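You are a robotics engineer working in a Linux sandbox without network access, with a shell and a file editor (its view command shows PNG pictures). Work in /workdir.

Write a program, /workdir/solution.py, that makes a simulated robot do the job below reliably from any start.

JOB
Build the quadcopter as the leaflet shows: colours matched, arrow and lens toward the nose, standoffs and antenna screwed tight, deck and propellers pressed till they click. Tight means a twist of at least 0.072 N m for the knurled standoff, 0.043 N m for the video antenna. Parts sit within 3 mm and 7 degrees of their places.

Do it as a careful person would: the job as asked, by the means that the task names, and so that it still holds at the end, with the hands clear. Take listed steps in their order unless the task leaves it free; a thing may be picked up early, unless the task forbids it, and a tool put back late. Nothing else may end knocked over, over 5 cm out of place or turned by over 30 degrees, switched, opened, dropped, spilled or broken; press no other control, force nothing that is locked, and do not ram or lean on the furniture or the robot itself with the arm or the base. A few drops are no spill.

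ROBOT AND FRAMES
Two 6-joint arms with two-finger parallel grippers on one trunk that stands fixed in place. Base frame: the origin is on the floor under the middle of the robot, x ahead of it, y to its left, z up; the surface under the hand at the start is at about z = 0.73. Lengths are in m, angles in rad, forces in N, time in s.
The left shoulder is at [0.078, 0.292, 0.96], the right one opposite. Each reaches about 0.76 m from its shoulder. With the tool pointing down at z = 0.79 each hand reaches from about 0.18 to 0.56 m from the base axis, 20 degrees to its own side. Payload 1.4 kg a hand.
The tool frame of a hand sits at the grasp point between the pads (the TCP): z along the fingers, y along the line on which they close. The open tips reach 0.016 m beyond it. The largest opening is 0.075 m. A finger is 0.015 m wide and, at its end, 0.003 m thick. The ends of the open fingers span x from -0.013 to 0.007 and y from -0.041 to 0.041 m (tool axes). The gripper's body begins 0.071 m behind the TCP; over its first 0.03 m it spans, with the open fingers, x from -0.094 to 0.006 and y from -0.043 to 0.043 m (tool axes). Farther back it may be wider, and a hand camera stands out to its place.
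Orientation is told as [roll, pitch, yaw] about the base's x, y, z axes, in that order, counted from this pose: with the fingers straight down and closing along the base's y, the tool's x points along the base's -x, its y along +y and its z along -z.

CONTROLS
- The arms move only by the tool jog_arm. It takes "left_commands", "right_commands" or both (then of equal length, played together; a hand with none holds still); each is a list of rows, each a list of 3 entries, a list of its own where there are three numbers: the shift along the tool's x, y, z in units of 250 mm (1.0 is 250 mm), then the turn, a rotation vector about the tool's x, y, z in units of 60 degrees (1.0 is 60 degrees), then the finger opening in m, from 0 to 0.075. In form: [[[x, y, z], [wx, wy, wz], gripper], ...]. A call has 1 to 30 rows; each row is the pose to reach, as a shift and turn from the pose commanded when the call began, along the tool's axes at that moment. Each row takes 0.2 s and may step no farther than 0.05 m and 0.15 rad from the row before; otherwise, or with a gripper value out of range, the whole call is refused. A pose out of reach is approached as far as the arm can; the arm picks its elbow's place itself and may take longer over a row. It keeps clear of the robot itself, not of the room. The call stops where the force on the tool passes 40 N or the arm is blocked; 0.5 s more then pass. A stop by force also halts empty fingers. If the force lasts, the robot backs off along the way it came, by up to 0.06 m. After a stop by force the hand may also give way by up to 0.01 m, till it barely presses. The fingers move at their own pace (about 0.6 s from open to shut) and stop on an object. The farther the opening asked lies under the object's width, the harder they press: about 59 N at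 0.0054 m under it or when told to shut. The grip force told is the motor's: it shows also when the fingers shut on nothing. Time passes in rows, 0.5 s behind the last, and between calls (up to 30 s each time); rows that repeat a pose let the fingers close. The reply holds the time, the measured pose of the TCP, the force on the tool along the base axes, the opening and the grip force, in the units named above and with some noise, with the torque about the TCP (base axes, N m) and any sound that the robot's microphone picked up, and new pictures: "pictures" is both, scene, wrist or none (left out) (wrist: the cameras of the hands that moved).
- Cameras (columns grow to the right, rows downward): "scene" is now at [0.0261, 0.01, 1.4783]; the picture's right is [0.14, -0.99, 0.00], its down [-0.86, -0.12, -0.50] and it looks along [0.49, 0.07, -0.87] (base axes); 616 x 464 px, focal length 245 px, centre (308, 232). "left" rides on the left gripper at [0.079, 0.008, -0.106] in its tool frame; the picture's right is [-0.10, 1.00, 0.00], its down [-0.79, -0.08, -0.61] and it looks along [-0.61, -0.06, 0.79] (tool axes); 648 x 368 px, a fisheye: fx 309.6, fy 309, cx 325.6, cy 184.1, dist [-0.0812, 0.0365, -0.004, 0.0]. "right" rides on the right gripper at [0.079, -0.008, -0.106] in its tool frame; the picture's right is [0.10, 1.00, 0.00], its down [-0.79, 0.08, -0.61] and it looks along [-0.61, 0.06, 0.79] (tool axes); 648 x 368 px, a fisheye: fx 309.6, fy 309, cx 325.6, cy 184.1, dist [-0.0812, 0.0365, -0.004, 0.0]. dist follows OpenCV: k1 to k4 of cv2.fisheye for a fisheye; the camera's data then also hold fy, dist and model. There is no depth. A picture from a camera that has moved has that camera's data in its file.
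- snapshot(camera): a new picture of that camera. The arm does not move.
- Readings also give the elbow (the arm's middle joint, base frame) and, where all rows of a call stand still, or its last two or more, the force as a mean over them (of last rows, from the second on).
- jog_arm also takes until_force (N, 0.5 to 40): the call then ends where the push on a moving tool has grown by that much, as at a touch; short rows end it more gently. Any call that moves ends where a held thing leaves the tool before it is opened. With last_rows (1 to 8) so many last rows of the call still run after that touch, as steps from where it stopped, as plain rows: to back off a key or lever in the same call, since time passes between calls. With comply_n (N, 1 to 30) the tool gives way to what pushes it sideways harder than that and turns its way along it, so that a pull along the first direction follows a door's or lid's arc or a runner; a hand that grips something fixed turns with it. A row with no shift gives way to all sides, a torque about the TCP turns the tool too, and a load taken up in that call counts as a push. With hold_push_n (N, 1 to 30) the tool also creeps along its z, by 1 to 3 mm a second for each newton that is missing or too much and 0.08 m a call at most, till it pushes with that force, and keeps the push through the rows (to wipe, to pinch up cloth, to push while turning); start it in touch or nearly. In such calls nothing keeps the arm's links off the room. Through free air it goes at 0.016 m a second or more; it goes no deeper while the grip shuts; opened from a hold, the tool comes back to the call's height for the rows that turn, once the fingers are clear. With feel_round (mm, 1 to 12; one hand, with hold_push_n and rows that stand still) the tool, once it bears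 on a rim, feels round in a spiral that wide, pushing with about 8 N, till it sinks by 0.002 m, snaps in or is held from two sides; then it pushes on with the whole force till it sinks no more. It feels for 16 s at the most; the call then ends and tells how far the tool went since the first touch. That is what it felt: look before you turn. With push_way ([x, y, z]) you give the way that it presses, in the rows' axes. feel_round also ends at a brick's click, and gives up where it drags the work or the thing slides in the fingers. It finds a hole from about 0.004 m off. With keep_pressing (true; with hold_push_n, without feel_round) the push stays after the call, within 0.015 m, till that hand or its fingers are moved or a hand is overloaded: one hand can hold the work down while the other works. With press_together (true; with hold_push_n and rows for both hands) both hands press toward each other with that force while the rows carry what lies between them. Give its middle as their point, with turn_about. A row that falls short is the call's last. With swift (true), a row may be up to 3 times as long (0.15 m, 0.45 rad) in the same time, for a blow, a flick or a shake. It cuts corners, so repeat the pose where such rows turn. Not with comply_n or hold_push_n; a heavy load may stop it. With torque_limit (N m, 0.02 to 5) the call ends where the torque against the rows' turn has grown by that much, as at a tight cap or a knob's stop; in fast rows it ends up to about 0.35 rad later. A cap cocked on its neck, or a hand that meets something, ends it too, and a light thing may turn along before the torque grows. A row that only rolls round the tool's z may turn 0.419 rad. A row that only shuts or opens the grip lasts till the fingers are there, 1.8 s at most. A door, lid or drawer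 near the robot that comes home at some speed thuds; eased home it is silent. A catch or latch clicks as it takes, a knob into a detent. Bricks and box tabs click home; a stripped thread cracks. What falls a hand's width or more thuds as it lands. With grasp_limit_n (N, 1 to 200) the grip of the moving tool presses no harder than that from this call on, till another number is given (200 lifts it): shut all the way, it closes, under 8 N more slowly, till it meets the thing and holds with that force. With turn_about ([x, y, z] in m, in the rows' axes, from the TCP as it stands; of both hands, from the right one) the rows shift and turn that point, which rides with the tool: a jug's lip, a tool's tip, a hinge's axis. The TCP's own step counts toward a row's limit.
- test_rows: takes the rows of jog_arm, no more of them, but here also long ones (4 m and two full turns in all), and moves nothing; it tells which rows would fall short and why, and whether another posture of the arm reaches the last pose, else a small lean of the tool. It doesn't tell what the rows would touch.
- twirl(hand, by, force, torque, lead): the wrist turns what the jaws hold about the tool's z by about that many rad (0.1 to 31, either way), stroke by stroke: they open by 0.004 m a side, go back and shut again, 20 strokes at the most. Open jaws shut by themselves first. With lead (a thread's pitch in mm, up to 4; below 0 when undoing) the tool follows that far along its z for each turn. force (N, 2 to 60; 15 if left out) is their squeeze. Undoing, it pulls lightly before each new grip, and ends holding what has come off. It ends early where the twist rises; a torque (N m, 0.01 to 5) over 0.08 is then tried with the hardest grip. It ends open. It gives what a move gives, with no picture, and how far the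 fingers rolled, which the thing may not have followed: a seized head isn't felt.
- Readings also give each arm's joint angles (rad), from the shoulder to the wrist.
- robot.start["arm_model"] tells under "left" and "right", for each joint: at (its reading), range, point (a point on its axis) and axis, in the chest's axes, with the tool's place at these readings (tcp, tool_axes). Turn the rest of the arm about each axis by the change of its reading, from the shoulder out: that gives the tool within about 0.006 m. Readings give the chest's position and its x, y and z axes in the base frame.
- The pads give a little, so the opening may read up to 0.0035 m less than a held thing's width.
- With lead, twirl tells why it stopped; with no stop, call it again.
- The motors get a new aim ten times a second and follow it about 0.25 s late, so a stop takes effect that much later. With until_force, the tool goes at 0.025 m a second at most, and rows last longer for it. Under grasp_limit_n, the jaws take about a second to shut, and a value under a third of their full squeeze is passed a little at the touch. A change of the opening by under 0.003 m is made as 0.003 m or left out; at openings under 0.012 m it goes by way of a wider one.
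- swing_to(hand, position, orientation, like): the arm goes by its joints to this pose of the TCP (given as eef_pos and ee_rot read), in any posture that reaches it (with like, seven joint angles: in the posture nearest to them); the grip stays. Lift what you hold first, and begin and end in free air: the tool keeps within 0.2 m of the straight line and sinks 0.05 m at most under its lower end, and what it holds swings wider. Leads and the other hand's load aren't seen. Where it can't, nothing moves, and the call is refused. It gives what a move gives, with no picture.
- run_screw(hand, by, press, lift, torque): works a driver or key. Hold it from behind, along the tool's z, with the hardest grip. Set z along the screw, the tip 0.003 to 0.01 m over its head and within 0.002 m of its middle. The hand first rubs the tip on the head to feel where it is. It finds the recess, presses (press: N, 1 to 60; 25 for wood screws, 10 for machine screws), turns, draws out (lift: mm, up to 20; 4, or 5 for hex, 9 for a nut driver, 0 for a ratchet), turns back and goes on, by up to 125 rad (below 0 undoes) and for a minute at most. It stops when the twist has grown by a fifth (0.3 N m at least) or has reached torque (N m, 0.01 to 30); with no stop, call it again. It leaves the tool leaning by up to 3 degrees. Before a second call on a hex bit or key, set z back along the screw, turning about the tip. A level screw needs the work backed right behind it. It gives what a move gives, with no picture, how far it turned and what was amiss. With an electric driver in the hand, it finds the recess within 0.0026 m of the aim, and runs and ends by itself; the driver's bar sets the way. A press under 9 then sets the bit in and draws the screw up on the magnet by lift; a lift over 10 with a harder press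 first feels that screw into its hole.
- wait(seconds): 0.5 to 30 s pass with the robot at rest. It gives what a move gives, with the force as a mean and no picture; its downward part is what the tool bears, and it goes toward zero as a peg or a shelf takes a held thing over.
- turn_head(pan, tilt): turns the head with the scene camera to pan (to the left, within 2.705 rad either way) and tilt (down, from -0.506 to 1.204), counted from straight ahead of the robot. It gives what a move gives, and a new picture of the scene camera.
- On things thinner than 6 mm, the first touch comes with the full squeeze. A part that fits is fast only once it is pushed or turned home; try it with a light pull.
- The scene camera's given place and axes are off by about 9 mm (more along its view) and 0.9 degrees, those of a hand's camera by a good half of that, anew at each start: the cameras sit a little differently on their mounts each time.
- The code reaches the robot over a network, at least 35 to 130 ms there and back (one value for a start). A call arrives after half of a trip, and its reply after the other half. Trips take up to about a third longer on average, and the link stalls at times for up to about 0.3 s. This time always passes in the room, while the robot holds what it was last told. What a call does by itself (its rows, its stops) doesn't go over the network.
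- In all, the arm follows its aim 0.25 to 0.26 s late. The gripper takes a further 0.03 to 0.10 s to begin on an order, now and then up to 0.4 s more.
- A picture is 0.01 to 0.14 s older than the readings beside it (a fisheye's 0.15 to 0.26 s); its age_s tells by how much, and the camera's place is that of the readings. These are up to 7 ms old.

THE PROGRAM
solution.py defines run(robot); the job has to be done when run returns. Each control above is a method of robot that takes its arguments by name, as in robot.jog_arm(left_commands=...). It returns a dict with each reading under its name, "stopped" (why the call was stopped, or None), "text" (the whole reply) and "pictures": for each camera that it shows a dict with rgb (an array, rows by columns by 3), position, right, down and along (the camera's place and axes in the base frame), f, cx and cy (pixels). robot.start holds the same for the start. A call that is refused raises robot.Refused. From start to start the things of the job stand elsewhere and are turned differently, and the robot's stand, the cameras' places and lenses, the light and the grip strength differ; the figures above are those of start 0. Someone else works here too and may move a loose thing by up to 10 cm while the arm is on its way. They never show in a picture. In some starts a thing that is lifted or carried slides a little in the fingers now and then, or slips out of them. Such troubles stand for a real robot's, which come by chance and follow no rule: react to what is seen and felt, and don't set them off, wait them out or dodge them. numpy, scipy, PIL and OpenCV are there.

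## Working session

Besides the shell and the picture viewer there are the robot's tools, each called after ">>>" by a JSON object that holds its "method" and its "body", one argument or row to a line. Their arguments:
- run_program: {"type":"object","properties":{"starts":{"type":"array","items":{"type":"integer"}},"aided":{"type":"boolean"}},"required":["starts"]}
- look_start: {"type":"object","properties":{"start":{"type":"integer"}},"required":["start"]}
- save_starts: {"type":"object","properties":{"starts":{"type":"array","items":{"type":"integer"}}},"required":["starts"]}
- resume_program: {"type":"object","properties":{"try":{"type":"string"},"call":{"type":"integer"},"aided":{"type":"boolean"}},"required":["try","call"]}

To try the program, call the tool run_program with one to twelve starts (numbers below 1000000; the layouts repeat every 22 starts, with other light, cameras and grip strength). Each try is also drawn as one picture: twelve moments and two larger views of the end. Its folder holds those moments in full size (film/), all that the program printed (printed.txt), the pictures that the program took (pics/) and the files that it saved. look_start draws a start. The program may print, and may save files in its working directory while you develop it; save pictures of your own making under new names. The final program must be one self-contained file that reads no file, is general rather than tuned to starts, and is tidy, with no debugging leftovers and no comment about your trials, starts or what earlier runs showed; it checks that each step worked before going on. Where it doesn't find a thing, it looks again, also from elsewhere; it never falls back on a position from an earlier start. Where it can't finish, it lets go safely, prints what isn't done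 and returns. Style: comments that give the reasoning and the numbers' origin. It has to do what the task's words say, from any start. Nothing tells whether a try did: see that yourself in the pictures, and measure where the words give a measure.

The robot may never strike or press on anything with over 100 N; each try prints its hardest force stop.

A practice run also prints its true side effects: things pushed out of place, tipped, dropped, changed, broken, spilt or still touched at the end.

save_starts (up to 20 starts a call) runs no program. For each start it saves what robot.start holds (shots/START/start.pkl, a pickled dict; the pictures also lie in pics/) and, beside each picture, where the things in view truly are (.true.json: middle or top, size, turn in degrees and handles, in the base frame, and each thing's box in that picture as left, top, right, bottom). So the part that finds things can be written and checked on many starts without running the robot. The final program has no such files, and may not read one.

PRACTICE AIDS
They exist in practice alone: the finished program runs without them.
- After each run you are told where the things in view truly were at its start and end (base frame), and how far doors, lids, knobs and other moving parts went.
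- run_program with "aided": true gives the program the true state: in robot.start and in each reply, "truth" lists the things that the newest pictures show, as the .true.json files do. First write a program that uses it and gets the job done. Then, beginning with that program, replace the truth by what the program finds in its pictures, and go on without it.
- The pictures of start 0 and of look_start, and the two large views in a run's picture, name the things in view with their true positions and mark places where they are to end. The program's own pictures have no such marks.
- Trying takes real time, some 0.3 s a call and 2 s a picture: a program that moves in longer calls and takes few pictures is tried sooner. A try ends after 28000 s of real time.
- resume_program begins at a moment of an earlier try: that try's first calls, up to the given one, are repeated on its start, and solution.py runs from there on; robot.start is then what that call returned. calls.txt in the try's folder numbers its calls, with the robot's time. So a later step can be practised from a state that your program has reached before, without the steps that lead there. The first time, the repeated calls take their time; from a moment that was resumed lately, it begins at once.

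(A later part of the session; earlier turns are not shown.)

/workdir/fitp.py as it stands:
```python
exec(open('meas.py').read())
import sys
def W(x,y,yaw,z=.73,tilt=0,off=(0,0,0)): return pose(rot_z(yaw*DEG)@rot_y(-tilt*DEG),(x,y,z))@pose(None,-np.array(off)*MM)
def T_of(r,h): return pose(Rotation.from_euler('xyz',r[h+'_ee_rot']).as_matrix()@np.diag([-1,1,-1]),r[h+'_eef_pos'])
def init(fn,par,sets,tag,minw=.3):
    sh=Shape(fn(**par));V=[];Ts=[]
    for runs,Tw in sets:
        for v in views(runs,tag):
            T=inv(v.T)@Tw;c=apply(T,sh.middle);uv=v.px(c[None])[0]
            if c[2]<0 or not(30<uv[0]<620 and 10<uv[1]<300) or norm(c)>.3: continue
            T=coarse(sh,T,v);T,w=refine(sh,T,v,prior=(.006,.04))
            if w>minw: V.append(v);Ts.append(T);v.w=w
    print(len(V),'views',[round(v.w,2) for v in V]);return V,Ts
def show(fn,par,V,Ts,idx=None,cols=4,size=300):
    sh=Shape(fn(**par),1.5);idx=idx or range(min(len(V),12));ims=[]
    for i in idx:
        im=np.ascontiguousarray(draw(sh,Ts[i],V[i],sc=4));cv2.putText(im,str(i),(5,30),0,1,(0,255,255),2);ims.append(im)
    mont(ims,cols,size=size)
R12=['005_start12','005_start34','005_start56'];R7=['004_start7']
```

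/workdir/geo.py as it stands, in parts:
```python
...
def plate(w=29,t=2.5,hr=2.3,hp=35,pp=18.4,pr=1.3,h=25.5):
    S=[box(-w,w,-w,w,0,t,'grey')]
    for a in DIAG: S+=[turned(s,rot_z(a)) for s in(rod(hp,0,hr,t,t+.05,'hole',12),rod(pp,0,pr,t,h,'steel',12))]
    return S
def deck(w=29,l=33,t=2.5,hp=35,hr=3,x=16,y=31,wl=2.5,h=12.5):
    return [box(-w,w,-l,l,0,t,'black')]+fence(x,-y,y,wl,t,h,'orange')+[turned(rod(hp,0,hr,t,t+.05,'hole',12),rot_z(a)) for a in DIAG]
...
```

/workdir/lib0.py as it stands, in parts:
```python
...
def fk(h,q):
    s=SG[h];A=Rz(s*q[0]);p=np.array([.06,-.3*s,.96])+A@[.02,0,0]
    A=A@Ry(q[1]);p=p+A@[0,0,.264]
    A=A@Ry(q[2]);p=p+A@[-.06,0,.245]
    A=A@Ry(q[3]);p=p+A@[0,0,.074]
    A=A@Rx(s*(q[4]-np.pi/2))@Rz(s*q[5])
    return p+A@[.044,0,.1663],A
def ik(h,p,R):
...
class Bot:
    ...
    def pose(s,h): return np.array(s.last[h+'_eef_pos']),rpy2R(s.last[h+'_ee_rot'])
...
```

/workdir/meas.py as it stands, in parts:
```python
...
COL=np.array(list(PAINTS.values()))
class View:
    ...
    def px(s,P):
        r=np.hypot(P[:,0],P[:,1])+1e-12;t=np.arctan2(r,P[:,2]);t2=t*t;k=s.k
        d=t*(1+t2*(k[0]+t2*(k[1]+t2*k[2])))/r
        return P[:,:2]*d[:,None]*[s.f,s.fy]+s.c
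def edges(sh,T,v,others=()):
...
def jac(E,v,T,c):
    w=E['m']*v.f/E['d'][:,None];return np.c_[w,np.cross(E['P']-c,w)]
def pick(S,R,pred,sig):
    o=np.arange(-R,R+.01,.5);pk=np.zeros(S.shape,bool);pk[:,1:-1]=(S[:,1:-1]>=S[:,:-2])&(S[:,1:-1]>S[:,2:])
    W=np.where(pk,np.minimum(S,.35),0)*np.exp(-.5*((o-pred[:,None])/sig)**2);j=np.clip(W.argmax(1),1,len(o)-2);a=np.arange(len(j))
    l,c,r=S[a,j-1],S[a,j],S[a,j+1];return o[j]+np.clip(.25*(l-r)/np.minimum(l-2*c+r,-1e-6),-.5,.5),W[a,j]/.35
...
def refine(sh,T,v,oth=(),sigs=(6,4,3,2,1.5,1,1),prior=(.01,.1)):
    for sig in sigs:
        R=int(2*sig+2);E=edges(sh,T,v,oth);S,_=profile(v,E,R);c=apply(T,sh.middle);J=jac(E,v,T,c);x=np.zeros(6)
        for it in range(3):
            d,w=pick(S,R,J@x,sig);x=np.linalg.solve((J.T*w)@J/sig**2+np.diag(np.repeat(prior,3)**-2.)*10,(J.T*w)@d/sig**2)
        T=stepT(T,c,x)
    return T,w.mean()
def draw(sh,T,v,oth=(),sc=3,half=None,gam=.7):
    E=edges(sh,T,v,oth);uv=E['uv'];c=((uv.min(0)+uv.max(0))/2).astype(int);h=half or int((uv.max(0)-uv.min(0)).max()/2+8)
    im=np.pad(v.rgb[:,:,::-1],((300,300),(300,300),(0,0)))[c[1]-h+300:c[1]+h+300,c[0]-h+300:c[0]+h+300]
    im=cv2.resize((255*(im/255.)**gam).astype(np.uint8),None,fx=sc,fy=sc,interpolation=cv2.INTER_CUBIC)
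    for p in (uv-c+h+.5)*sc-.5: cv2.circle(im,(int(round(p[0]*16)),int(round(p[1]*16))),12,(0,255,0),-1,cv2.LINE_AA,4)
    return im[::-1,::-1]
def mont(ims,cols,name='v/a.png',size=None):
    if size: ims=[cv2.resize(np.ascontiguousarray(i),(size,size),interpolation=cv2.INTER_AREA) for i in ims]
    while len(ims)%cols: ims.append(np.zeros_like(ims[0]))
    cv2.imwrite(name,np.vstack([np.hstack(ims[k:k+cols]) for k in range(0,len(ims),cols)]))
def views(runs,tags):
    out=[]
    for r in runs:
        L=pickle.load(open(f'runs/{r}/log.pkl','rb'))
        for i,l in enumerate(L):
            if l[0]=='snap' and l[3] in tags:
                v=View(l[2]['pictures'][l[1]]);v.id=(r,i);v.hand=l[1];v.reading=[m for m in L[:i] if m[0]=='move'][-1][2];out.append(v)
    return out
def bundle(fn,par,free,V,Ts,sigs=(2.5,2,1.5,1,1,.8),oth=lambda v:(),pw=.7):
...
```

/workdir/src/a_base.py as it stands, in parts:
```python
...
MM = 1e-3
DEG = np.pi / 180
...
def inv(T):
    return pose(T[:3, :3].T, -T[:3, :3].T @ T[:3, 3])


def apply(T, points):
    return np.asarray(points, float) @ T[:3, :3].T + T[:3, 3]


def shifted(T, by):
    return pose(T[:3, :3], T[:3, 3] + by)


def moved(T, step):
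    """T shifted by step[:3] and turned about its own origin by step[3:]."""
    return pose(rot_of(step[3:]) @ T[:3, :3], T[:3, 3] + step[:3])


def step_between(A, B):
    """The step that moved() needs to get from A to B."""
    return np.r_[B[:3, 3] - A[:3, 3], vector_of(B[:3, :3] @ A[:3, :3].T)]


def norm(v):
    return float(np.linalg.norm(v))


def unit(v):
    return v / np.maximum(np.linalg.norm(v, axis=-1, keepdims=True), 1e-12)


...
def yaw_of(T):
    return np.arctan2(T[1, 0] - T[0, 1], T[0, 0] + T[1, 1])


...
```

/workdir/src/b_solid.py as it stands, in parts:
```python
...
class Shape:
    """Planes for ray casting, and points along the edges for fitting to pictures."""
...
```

View /workdir/v/a.png

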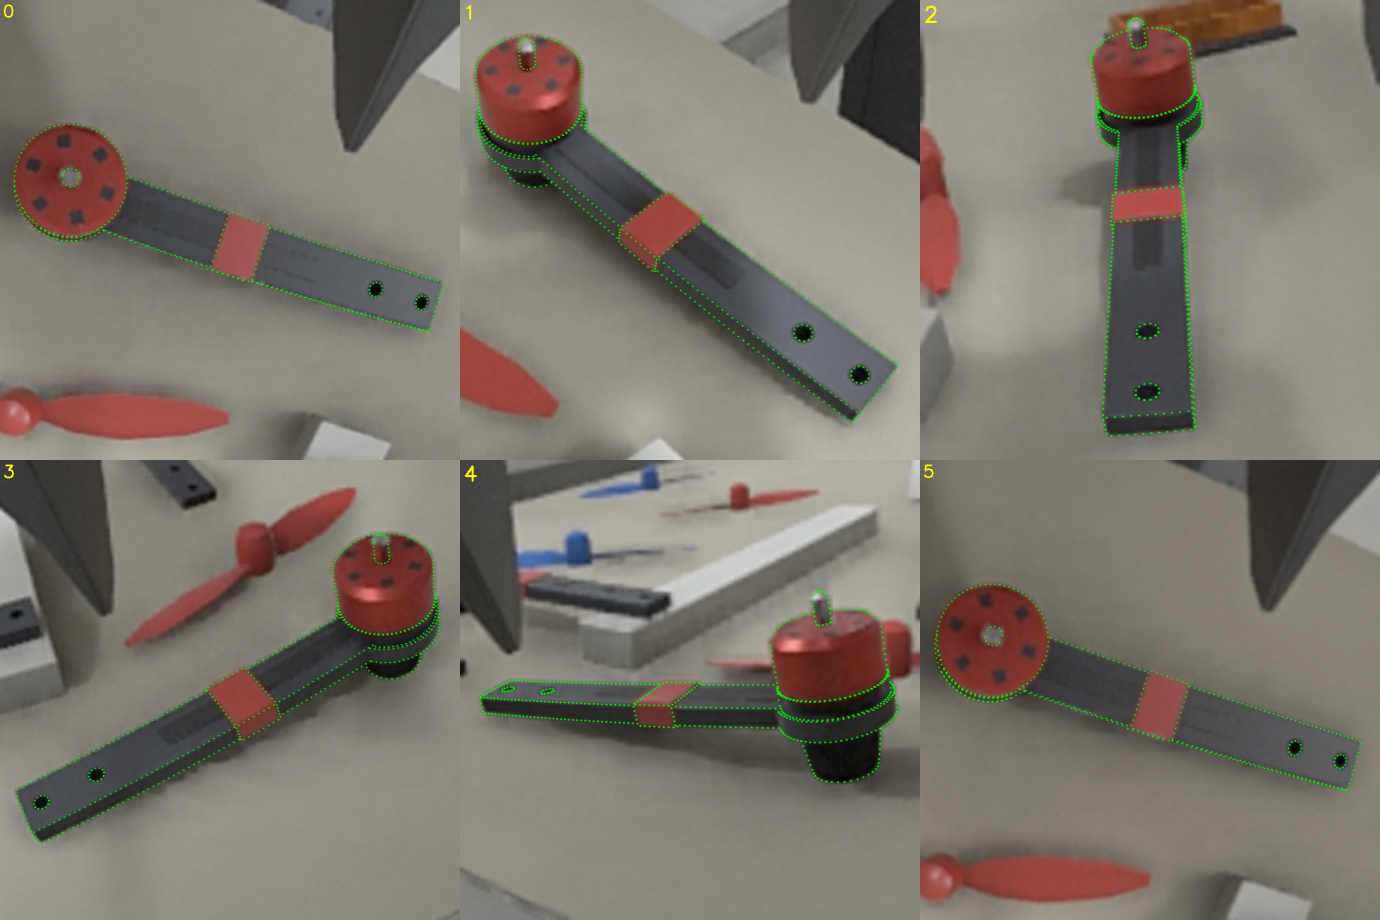

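```bash
cd /workdir; sed -i 's/\[round(v.w,2) for v in V\]/np.array([v.w for v in V])/' fitp.py; cat > t.py <<'E'
exec(open('fitp.py').read())
par=dict(hp=33.94)
V,Ts=init(plate,par,[(R12,W(.407,-.357,-86)),(R7,W(.536,-.174,-30,.74))],['plate'],.25)
free='w t hr pp pr h'.split()
for k in range(3): par,Ts=bundle(plate,par,free,V,Ts)
pickle.dump((par,Ts),open('v/plate.pkl','wb'))
show(plate,par,V,Ts,None,4,340)
E
time python3 t.py
```

```text
2 views [0.491 0.368]
plate rms 0.42 w=29.13, t=0.02, hr=2.11, pp=18.20, pr=0.75, h=23.06
plate rms 0.42 w=29.15, t=0.01, hr=2.14, pp=18.16, pr=0.63, h=22.99
plate rms 0.42 w=29.15, t=0.00, hr=2.14, pp=18.11, pr=0.54, h=22.99
real	0m6.866s
user	0m6.628s
sys	0m0.458s
```

View /workdir/v/a.png

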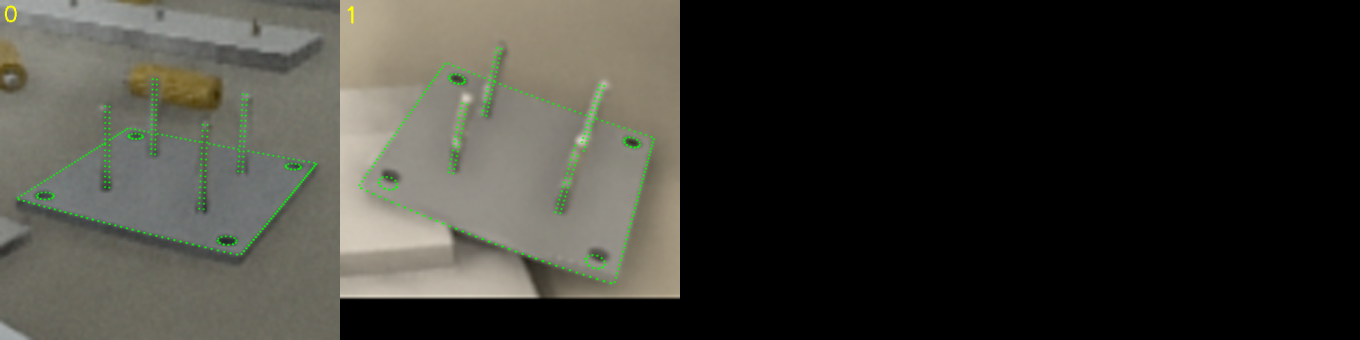

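```bash
cd /workdir; cat > t.py <<'E'
exec(open('fitp.py').read())
ims=[]
for runs,Tw in[(R12,W(.407,-.357,-86)),(R7,W(.536,-.174,-30,.74))]:
  for v in views(runs,['plate']):
    T=inv(v.T)@Tw;c=v.px(apply(T,[[0,0,.008]]))[0].astype(int);h=85
    im=np.pad(v.rgb[:,:,::-1],((300,300),(300,300),(0,0)))[c[1]-h+300:c[1]+h+300,c[0]-h+300:c[0]+h+300]
    ims.append(cv2.resize((255*(im/255.)**.8).astype(np.uint8),None,fx=1.6,fy=1.6,interpolation=cv2.INTER_CUBIC)[::-1,::-1])
mont(ims,5)
E
python3 t.py
```

```text
(no output)
```

View /workdir/v/a.png

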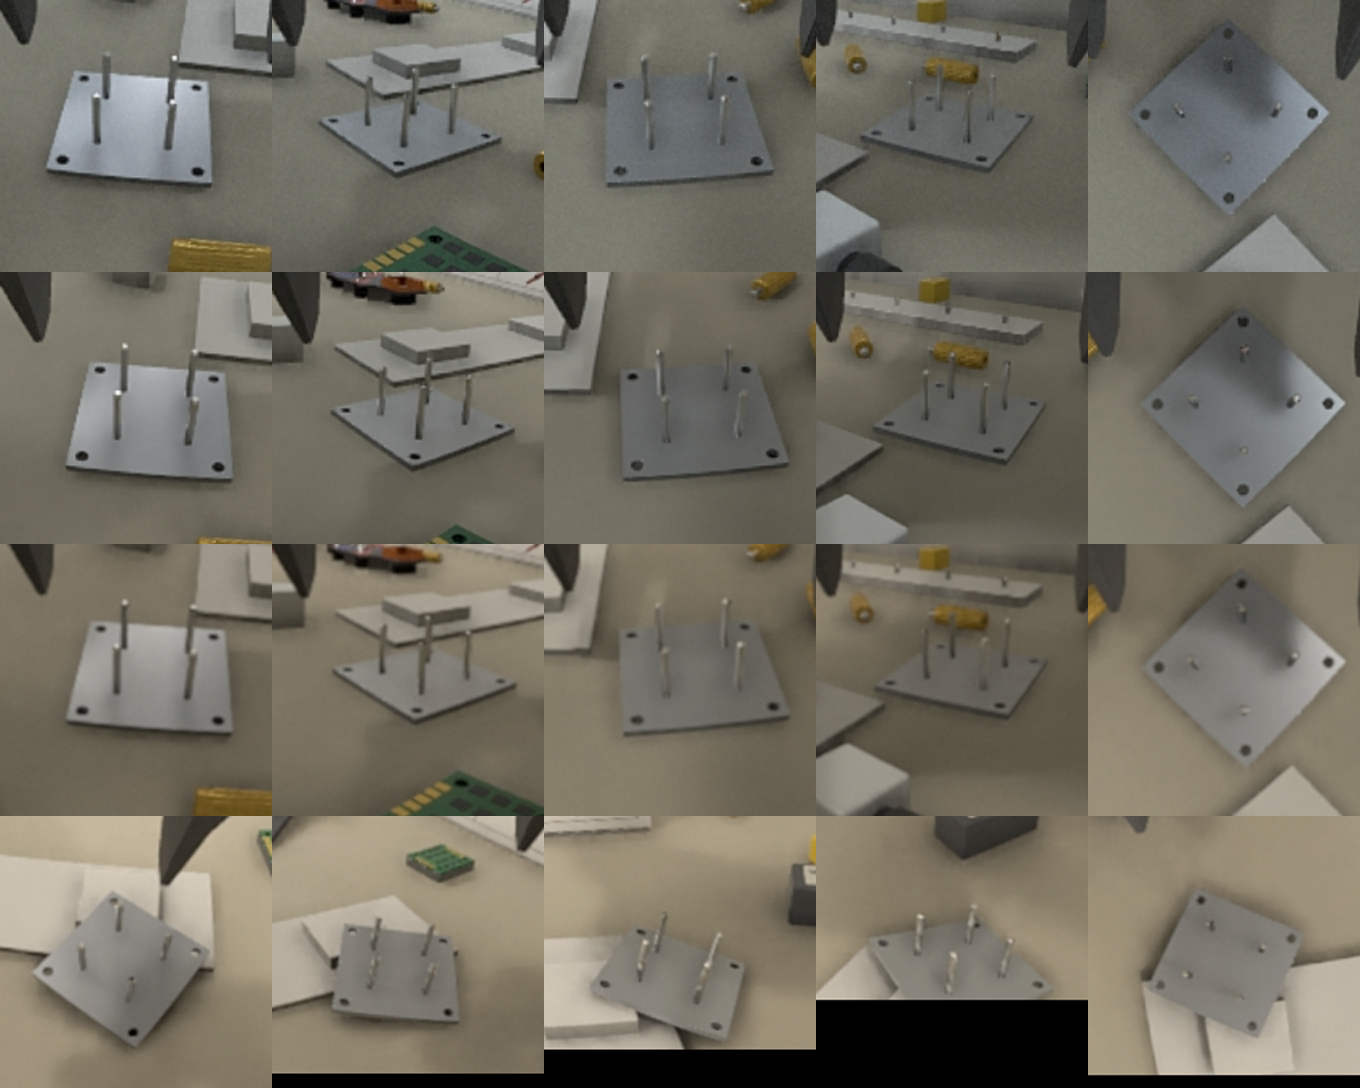

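```bash
cd /workdir; cat >> fitp.py <<'E'
WC=np.eye(3)*3-np.ones((3,3))*2/3
METAL=np.array([k in('grey','steel') for k in PAINTS])
def profile(v,E,R):
    o=np.arange(-R-1,R+1.01,.5);g=(E['uv'][:,None]+E['nv'][:,None]*o[None,:,None]).astype(np.float32)
    I=cv2.remap(v.im,g[...,0],g[...,1],cv2.INTER_CUBIC,borderMode=cv2.BORDER_REPLICATE)
    G=(I[:,4:]-I[:,:-4])@WC;e=(COL[E['cb']]-COL[E['ca']])@WC;en=np.linalg.norm(e,axis=1);mag=np.linalg.norm(G,axis=2)+1e-6
    dot=np.maximum(0,(G*unit(e)[:,None]).sum(2))
    free=(en<.3)|((METAL[E['ca']]|METAL[E['cb']])&(en<.8))
    return np.where(free[:,None],mag*.7,dot*dot/mag/np.maximum(en,.3)[:,None]),mag
def coarse(sh,T,v,oth=(),R=45):
    E=edges(sh,T,v,oth);c=apply(T,sh.middle);r=unit(c);a=unit(np.cross(r,[0,1,0]));b=np.cross(r,a);best=None
    e=(COL[E['cb']]-COL[E['ca']])@WC;en=np.linalg.norm(e,axis=1);free=(en<.3)|((METAL[E['ca']]|METAL[E['cb']])&(en<.8))
    im=cv2.GaussianBlur(v.im,(0,0),1)@WC.astype(np.float32)
    for dx in range(-R,R+1,3):
        for dy in range(-R,R+1,3):
            g=(E['uv']+[dx,dy]);pts=np.stack([g-E['nv']*2,g+E['nv']*2]).astype(np.float32)
            I=cv2.remap(im,pts[...,0],pts[...,1],cv2.INTER_LINEAR,borderMode=cv2.BORDER_REPLICATE);G=I[1]-I[0]
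            sc=-.4*np.minimum(np.linalg.norm(I[0]-COL[E['ca']]@WC,axis=1)+np.linalg.norm(I[1]-COL[E['cb']]@WC,axis=1),2.).mean()+np.where(free,np.minimum(np.linalg.norm(G,axis=1),.3),np.clip((G*unit(e)).sum(1),-.7,.7)).mean()
            if best is None or sc>best[0]: best=(sc,dx,dy)
    uv=v.px(c[None])[0];J=np.array([v.px((c+k*1e-4)[None])[0]-uv for k in(a,b)]).T/1e-4;s=np.linalg.solve(J,best[1:])
    return shifted(T,a*s[0]+b*s[1])
def fit(fn,par,free,sets,tag,minw=.25,n=4,size=230):
    V,Ts=init(fn,par,sets,tag,minw)
    for k in range(2): par,Ts=bundle(fn,par,free.split(),V,Ts)
    pickle.dump((par,{v.id:T for v,T in zip(V,Ts)}),open(f'v/{fn.__name__}.pkl','wb'))
    sh=Shape(fn(**par),1.5);idx=np.linspace(0,len(V)-1,n).astype(int)
    return [cv2.resize(np.ascontiguousarray(draw(sh,Ts[i],V[i],sc=4)),(size,size),interpolation=cv2.INTER_AREA) for i in idx]
E
cat > t.py <<'E'
exec(open('fitp.py').read())
ims=[];k=dict(n=5,size=270)
ims+=fit(plate,dict(hp=33.94),'w t hr pp pr h',[(R12,W(.407,-.357,-86))],['plate'],**k)
ims+=fit(battery,{},'w h lw ll e',[(R12,W(.356,-.188,132)),(R7,W(.576,-.281,-24))],['battery'],**k)
ims+=fit(cam,{},'l h lr l1 lz nr n1',[(R12,W(.378,-.248,81,off=(0,5.5,0))),(R7,W(.411,.065,-104,off=(0,5.5,0)))],['cam'],**k)
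ims+=fit(fc,{},'h hp hr a0 a1 a2 aw ah',[(R7,W(.357,-.233,-114))],['fc'],**k)
mont(ims,5)
E
time python3 t.py
```

```text
15 views [0.896 0.831 0.699 0.649 0.728 0.904 0.85  0.683 0.681 0.779 0.89  0.787 0.589 0.59  0.683]
plate rms 0.32 w=29.08, t=2.87, hr=2.13, pp=18.37, pr=1.27, h=25.32
plate rms 0.32 w=29.07, t=2.87, hr=2.13, pp=18.36, pr=1.27, h=25.25
13 views [0.743 0.807 0.617 0.654 0.711 0.809 0.743 0.662 0.715 0.801 0.569 0.611 0.823]
battery rms 0.31 w=14.88, h=27.36, lw=11.16, ll=23.58, e=1.48
battery rms 0.27 w=14.92, h=27.49, lw=11.23, ll=23.39, e=1.59
12 views [0.507 0.308 0.841 0.516 0.322 0.871 0.475 0.337 0.717 0.627 0.76  0.904]
cam rms 0.39 l=11.09, h=22.16, lr=6.35, l1=22.64, lz=12.69, nr=5.09, n1=11.63
cam rms 0.40 l=11.16, h=21.41, lr=6.45, l1=22.97, lz=11.50, nr=5.86, n1=10.85
4 views [0.802 0.809 0.806 0.859]
fc rms 0.21 h=11.44, hp=18.29, hr=1.79, a0=-14.99, a1=1.06, a2=15.39, aw=3.48, ah=9.81
fc rms 0.21 h=11.45, hp=18.30, hr=1.79, a0=-14.99, a1=1.06, a2=15.39, aw=3.48, ah=9.81
real	0m21.454s
user	0m18.828s
sys	0m2.633s
```

View /workdir/v/a.png

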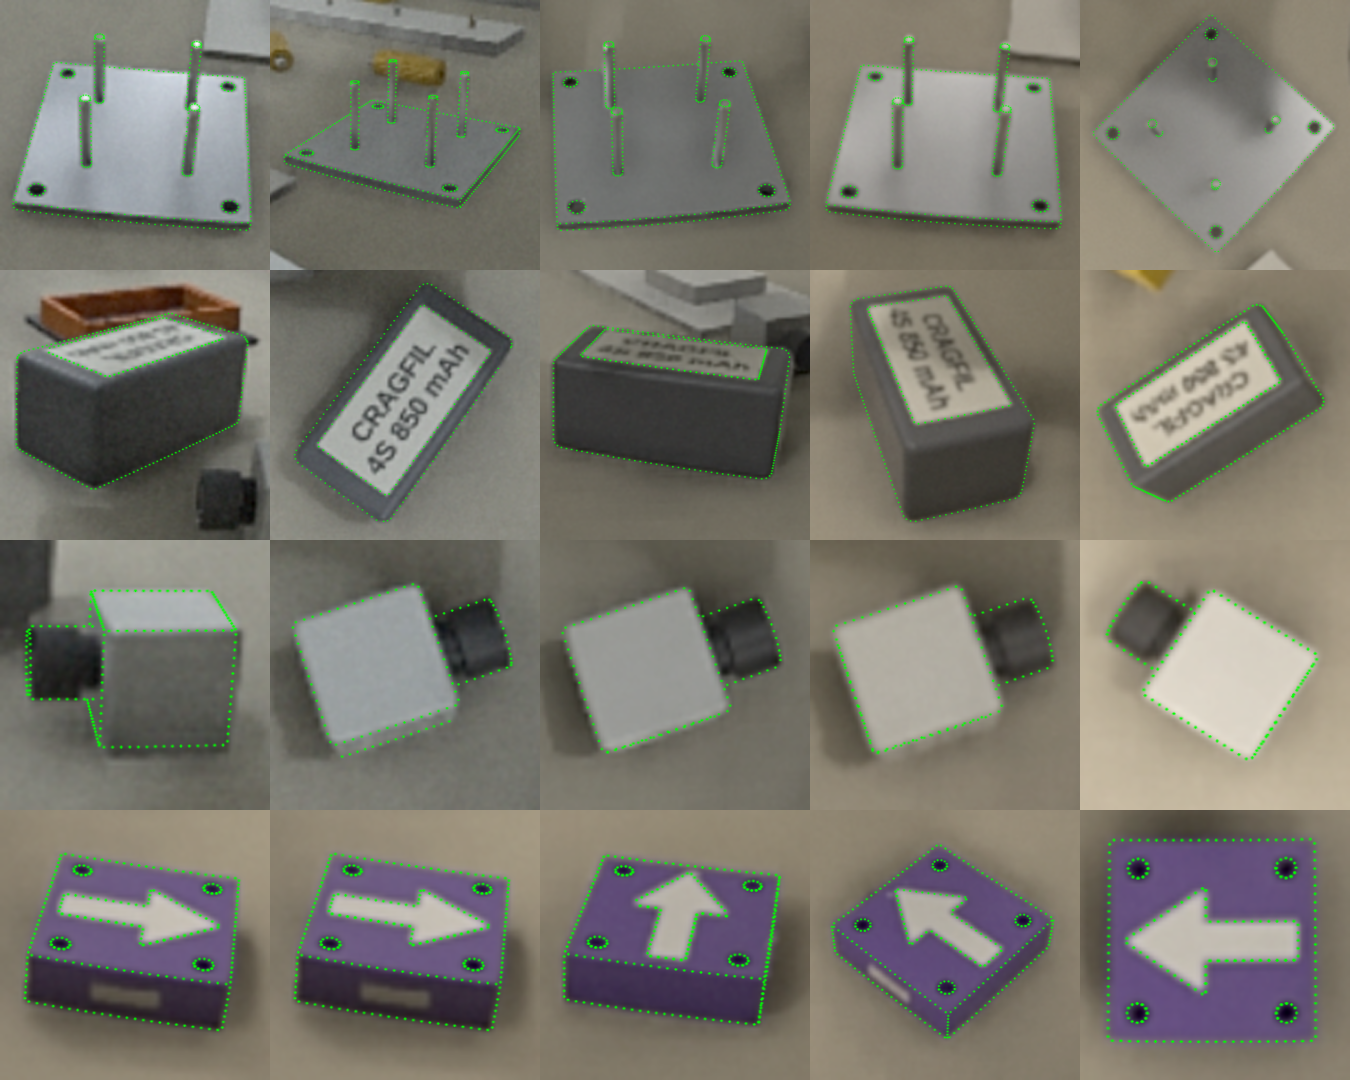

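```bash
cd /workdir; cat > t.py <<'E'
exec(open('fitp.py').read())
ims=[];k=dict(n=5,size=270)
# deck yaw search
sh=Shape(deck(hp=33.94))
def yawsearch(sh,v,x,y,yaws):
    out=[]
    for yaw in yaws:
        T=coarse(sh,inv(v.T)@W(x,y,yaw),v);T,w=refine(sh,T,v,prior=(.006,.1));Tw=v.T@T;out.append((round(w,2),yaw,Tw[:3,3].round(3),round(yaw_of(Tw)/DEG)))
    return max(out,key=lambda a:a[0])
a=yawsearch(sh,views(R12[:1],['deck'])[0],.37,-.097,range(0,180,15));b=yawsearch(sh,views(R7,['deck'])[0],.31,-.05,range(0,180,15));print(a,b)
ims+=fit(deck,dict(hp=33.94),'w l t hr x y wl h',[(R12,W(*a[2][:2],a[3])),(R7,W(*b[2][:2],b[3]))],['deck'],**k)
ims+=fit(green,{},'t h hp hr',[(R12,W(.351,-.451,-78)),(R7,W(.635,-.07,-172))],['green'],**k)
ims+=fit(rx,{},'l h',[(R12,W(.537,-.551,-92)),(R7,W(.637,-.31,3))],['rx'],**k)
ims+=fit(prop,{},'r h0 h r2 bz tw w0 w1 x1 w2 x2 w3',[(R12,W(.44,.056,114)),(R7,W(.292,.382,101))],['prop'],**k)
mont(ims,5)
E
time python3 t.py
```

```text
(np.float64(0.65), 120, array([ 0.368, -0.084,  0.735]), 116) (np.float64(0.68), 45, array([ 0.305, -0.044,  0.728]), 60)
17 views [0.652 0.685 0.623 0.652 0.628 0.666 0.628 0.643 0.594 0.626 0.494 0.591 0.676 0.702 0.563 0.684 0.631]
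deck rms 0.41 w=28.45, l=34.34, t=2.82, hr=2.74, x=15.58, y=30.49, wl=2.89, h=12.41
deck rms 0.42 w=28.43, l=34.33, t=2.79, hr=2.72, x=15.54, y=30.41, wl=2.91, h=12.36
12 views [0.546 0.672 0.664 0.702 0.547 0.687 0.676 0.695 0.482 0.618 0.616 0.601]
green rms 0.35 t=7.52, h=8.78, hp=18.49, hr=1.70
green rms 0.35 t=7.52, h=8.77, hp=18.48, hr=1.70
6 views [0.814 0.732 0.772 0.743 0.745 0.675]
rx rms 0.29 l=8.00, h=18.93
rx rms 0.29 l=8.01, h=18.98
14 views [0.816 0.76  0.453 0.831 0.776 0.479 0.828 0.74  0.46  0.879 0.818 0.719 0.702 0.688]
prop rms 0.40 r=6.58, h0=11.96, h=17.18, r2=3.21, bz=3.44, tw=0.32, w0=4.02, w1=8.00, x1=27.22, w2=6.04, x2=49.40, w3=1.98
prop rms 0.40 r=6.58, h0=12.06, h=17.26, r2=3.07, bz=3.44, tw=0.32, w0=4.09, w1=8.02, x1=27.75, w2=5.93, x2=49.98, w3=1.95
real	0m40.467s
user	0m39.492s
sys	0m1.160s
```

View /workdir/v/a.png

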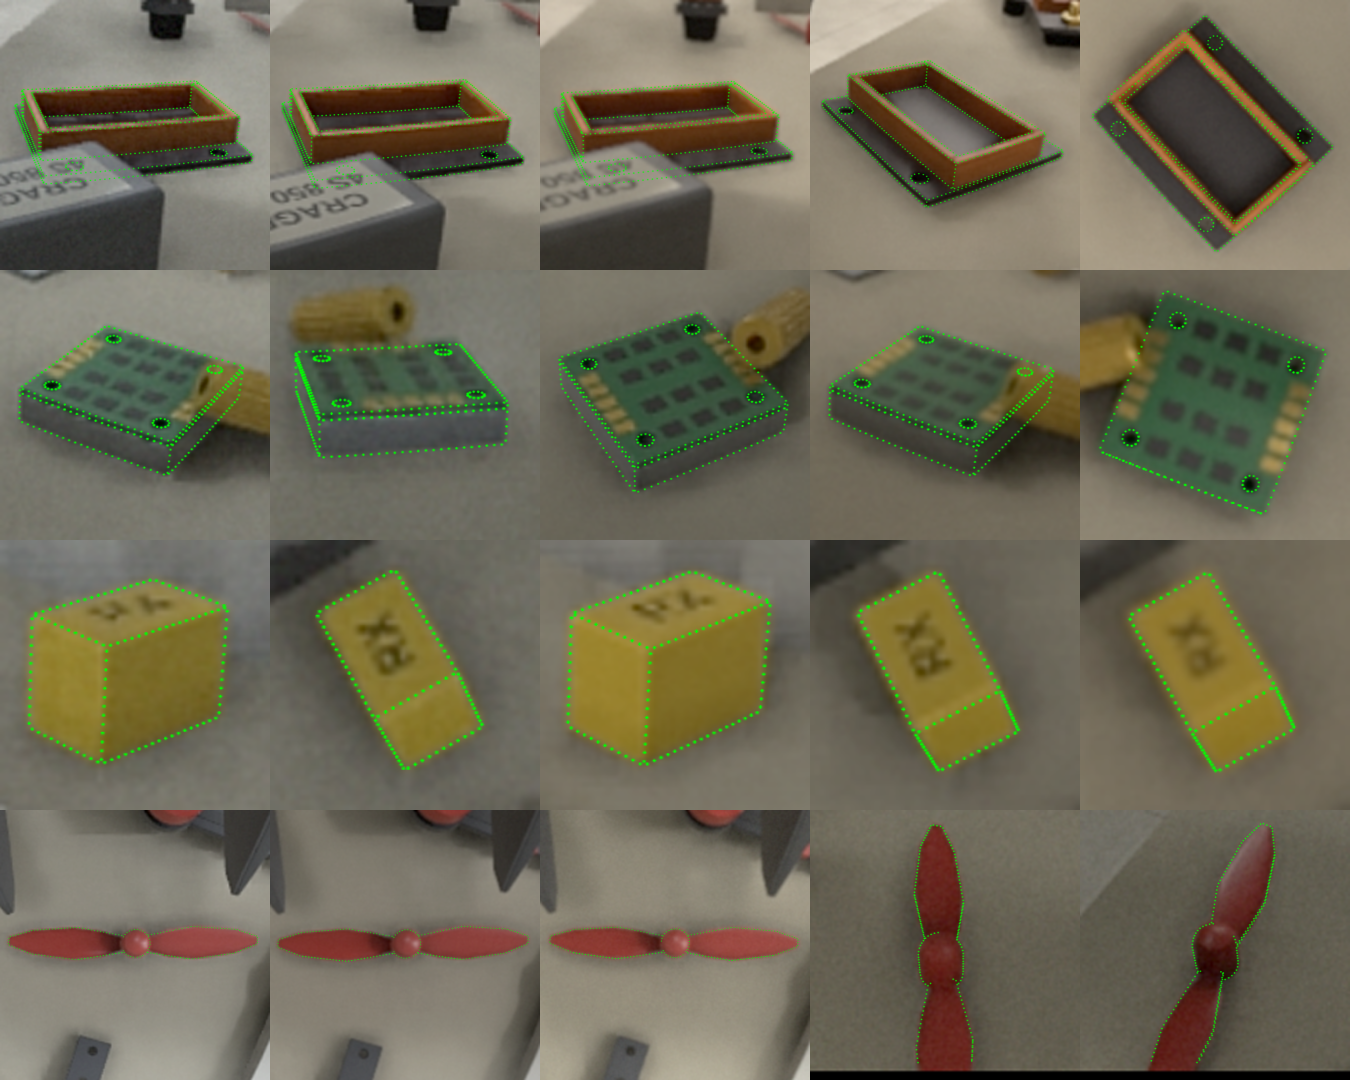

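```bash
cd /workdir; python3 - <<'E'
import pickle,cv2,numpy as np
ims=[]
for r,idx in(('004_start7',(123,127,131,187,191,195,199,203,207)),('005_start34',(125,129,165))):
    L=pickle.load(open(f'runs/{r}/log.pkl','rb'))
    for i in idx:
        im=L[i][2]['pictures']['right']['rgb'][0:260,150:500][::-1,::-1,::-1]
        im=cv2.resize((255*(im/255.)**.75).astype(np.uint8),None,fx=1.3,fy=1.3,interpolation=cv2.INTER_CUBIC)
        cv2.putText(im,'%d %s'%(i,L[i][3]),(4,14),0,.5,(0,255,255),1);ims.append(im)
cv2.imwrite('v/a.png',np.vstack([np.hstack(ims[k:k+3]) for k in range(0,12,3)]))
E
```

```text
(no output)
```

View /workdir/v/a.png

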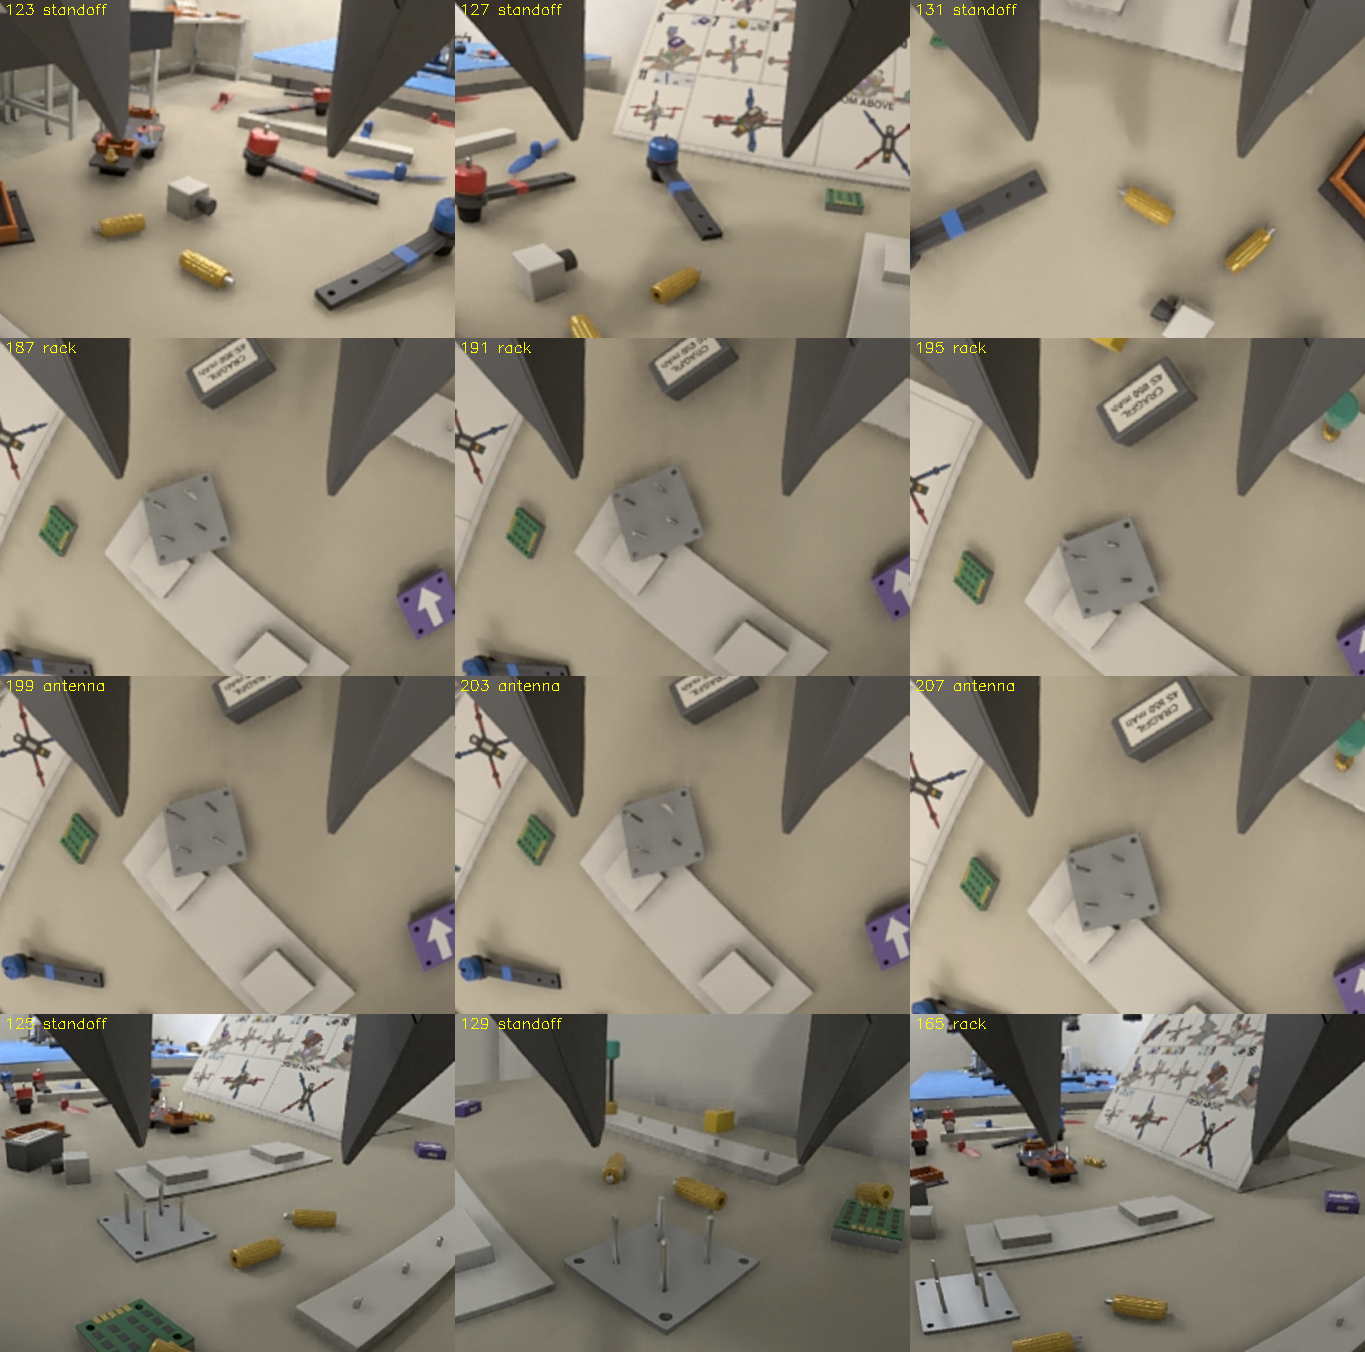

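```bash
cd /workdir; cat > t.py <<'E'
exec(open('fitp.py').read())
obs=[]
def get(name,fn,par,Tw,tags,runs=R12,minw=.45):
    sh=Shape(fn(**par))
    for v in views(runs,tags):
        T=inv(v.T)@Tw;c=apply(T,sh.middle);uv=v.px(c[None])[0]
        if c[2]<0 or not(60<uv[0]<590 and 15<uv[1]<200) or norm(c)>.3: continue
        T=coarse(sh,T,v);T,w=refine(sh,T,v,prior=(.006,.04));T,w=refine(sh,T,v,sigs=(1.5,1,1,1),prior=(.02,.1))
        if w<minw: continue
        E=edges(sh,T,v);S,_=profile(v,E,4);J=jac(E,v,T,T[:3,3]);d,ww=pick(S,4,np.zeros(len(J)),1)
        obs.append(dict(run=v.id[0],i=v.id[1],hand=v.hand,name=name,T=T,Tw=Tw,H=(J.T*ww)@J,reading=v.reading,cam=v.T,w=w))
P=lambda n:pickle.load(open(f'v/{n}.pkl','rb'))[0]
al=['frame','deck','battery','cam','plate','standoff','green','rx']
get('frame',frame,dict(fr=5.7,fp=34.5,e0=64,e1=-72,ph=20.3),W(.542,-.075,-180,off=(0,-5,0)),['frame'])
get('plate',plate,P('plate'),W(.407,-.357,-86),['plate','standoff','green','cam'])
get('battery',battery,P('battery'),W(.356,-.188,132),['battery','deck','cam'])
get('deck',deck,dict(hp=33.94,w=29,l=35,t=3,hr=2.75,x=15.8,y=31,wl=3,h=12.6),W(.37,-.097,116),['deck','battery'])
get('green',green,P('green'),W(.351,-.451,-78),['green'])
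get('prop',prop,P('prop'),W(.44,.056,114),['prop','arm'])
a=P('arm');a={k:(v*1.019 if k!='c' else v) for k,v in a.items()}
get('arm',arm,a,W(.367,.095,-85,.748,8,(77.5,0,24)),['arm','prop'],minw=.4)
pickle.dump(obs,open('v/obs.pkl','wb'));print(len(obs))
E
time python3 t.py
cat > kerr.py <<'E'
exec(open('geo.py').read())
import pickle
from scipy.optimize import least_squares
import lib0
obs=pickle.load(open('v/obs.pkl','rb'))
NOM={'left':pose(np.array([[-0.09747,-0.787,-0.6092],[0.99524,-0.07716,-0.05956],[-0.00013,-0.61211,0.79077]]),(0.0795,0.0076,-0.106)),'right':pose(np.array([[0.09744,-0.78697,-0.60925],[0.99524,0.07681,0.05996],[-0.00039,-0.6122,0.79071]]),(0.0794,-0.0079,-0.1067))}
np.set_printoptions(precision=1,suppress=True,linewidth=170)
for run in('005_start12','005_start34','005_start56'):
  for h in('right','left'):
    O=[o for o in obs if o['run']==run and o['hand']==h];names=sorted({o['name'] for o in O})
    for o in O:
        Tt=o['cam']@inv(NOM[h]);o['q']=lib0.ik(h,Tt[:3,3],Tt[:3,:3]);C=np.linalg.inv(o['H'])*.6**2+np.diag(np.repeat([.3e-3,.2*DEG],3)**2);o['L']=np.linalg.cholesky(np.linalg.inv(C)).T
    def raw(x):
        out=[]
        for o in O:
            p,R=lib0.fk(h,o['q']+x[:6]*DEG);Tc=pose(R,p)@moved(NOM[h],x[6:12]*np.repeat([MM,DEG],3));k=12+3*names.index(o['name'])
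            Tw=moved(o['Tw'],np.array([x[k]*MM,x[k+1]*MM,0,0,0,x[k+2]*DEG]));out.append(step_between(inv(Tc)@Tw,o['T']))
        return out
    def res(x):
        pr=np.r_[x[:6]/2,x[6:9]/5,x[9:12]/.5,np.concatenate([x[12+3*k:15+3*k]/([10,10,5] if n=='deck' else [.6,.6,.4]) for k,n in enumerate(names)])]
        return np.r_[np.concatenate([o['L']@r for o,r in zip(O,raw(x))]),pr]
    x0=np.zeros(12+3*len(names));s=least_squares(res,x0,loss='soft_l1',f_scale=2)
    sc=np.repeat([MM,DEG],3)
    print(run,h,len(O),'dq',s.x[:6],'mount',s.x[6:12],'\n   mad before',np.median(np.abs(raw(x0)),0)/sc,'after',np.median(np.abs(raw(s.x)),0)/sc,'p90',np.percentile(np.abs(raw(s.x)),90,0)/sc)
E
python3 kerr.py
```

```text
163
005_start12 right 39 dq [-0.2  0.3 -0.  -0.1 -0.3  1.3] mount [11.5 -0.3 -5.1  0.1 -0.1  0.1] 
   mad before [ 1.7  6.1 10.4  0.3  0.9  1. ] after [0.4 0.6 0.9 0.3 0.2 0.3] p90 [1.  1.3 2.2 1.  1.2 0.7]
005_start12 left 16 dq [ 0.1 -0.6  1.3 -2.2  0.  -2. ] mount [-4.2  0.5 -3.9  0.2 -0.1  0.1] 
   mad before [4.2 6.7 1.4 1.3 0.9 1.8] after [0.4 0.4 0.7 0.5 0.5 0.5] p90 [1.  0.8 2.7 1.9 1.2 0.8]
005_start34 right 39 dq [-0.3  0.1  0.1 -0.  -0.3  1.4] mount [ 3.4  6.8 -6.1  0.1  0.  -0. ] 
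   mad before [7.6 1.6 6.4 0.4 0.7 0.9] after [0.2 0.5 0.6 0.3 0.2 0.2] p90 [0.8 1.4 2.  0.9 0.8 0.7]
005_start34 left 15 dq [ 0.2 -0.6  1.4 -2.4  0.1 -2.4] mount [-0.2  1.9 -5.7 -0.4  0.2  0.1] 
   mad before [5.7 4.1 4.1 0.9 0.9 2.5] after [0.5 0.4 0.5 0.6 0.4 0.4] p90 [1.  1.1 3.  2.2 1.4 0.7]
005_start56 right 39 dq [-0.2  0.2  0.1 -0.2 -0.4  2. ] mount [10.5  3.1 -4.5 -0.7 -0.3  0. ] 
   mad before [7.8 4.8 8.9 0.5 0.5 2. ] after [0.3 0.7 0.8 0.3 0.2 0.2] p90 [1.  1.2 2.4 1.5 0.7 0.6]
005_start56 left 15 dq [ 0.2 -0.5  1.5 -2.4  0.1 -1.5] mount [ 2.3 -1.8 -8.9 -0.   0.2  0.1] 
   mad before [2.6 4.2 8.1 0.8 0.8 1.4] after [0.5 0.5 0.4 0.6 0.4 0.3] p90 [1.2 1.1 6.1 1.2 1.  0.7]
real	1m51.960s
user	2m0.513s
sys	0m2.303s
```

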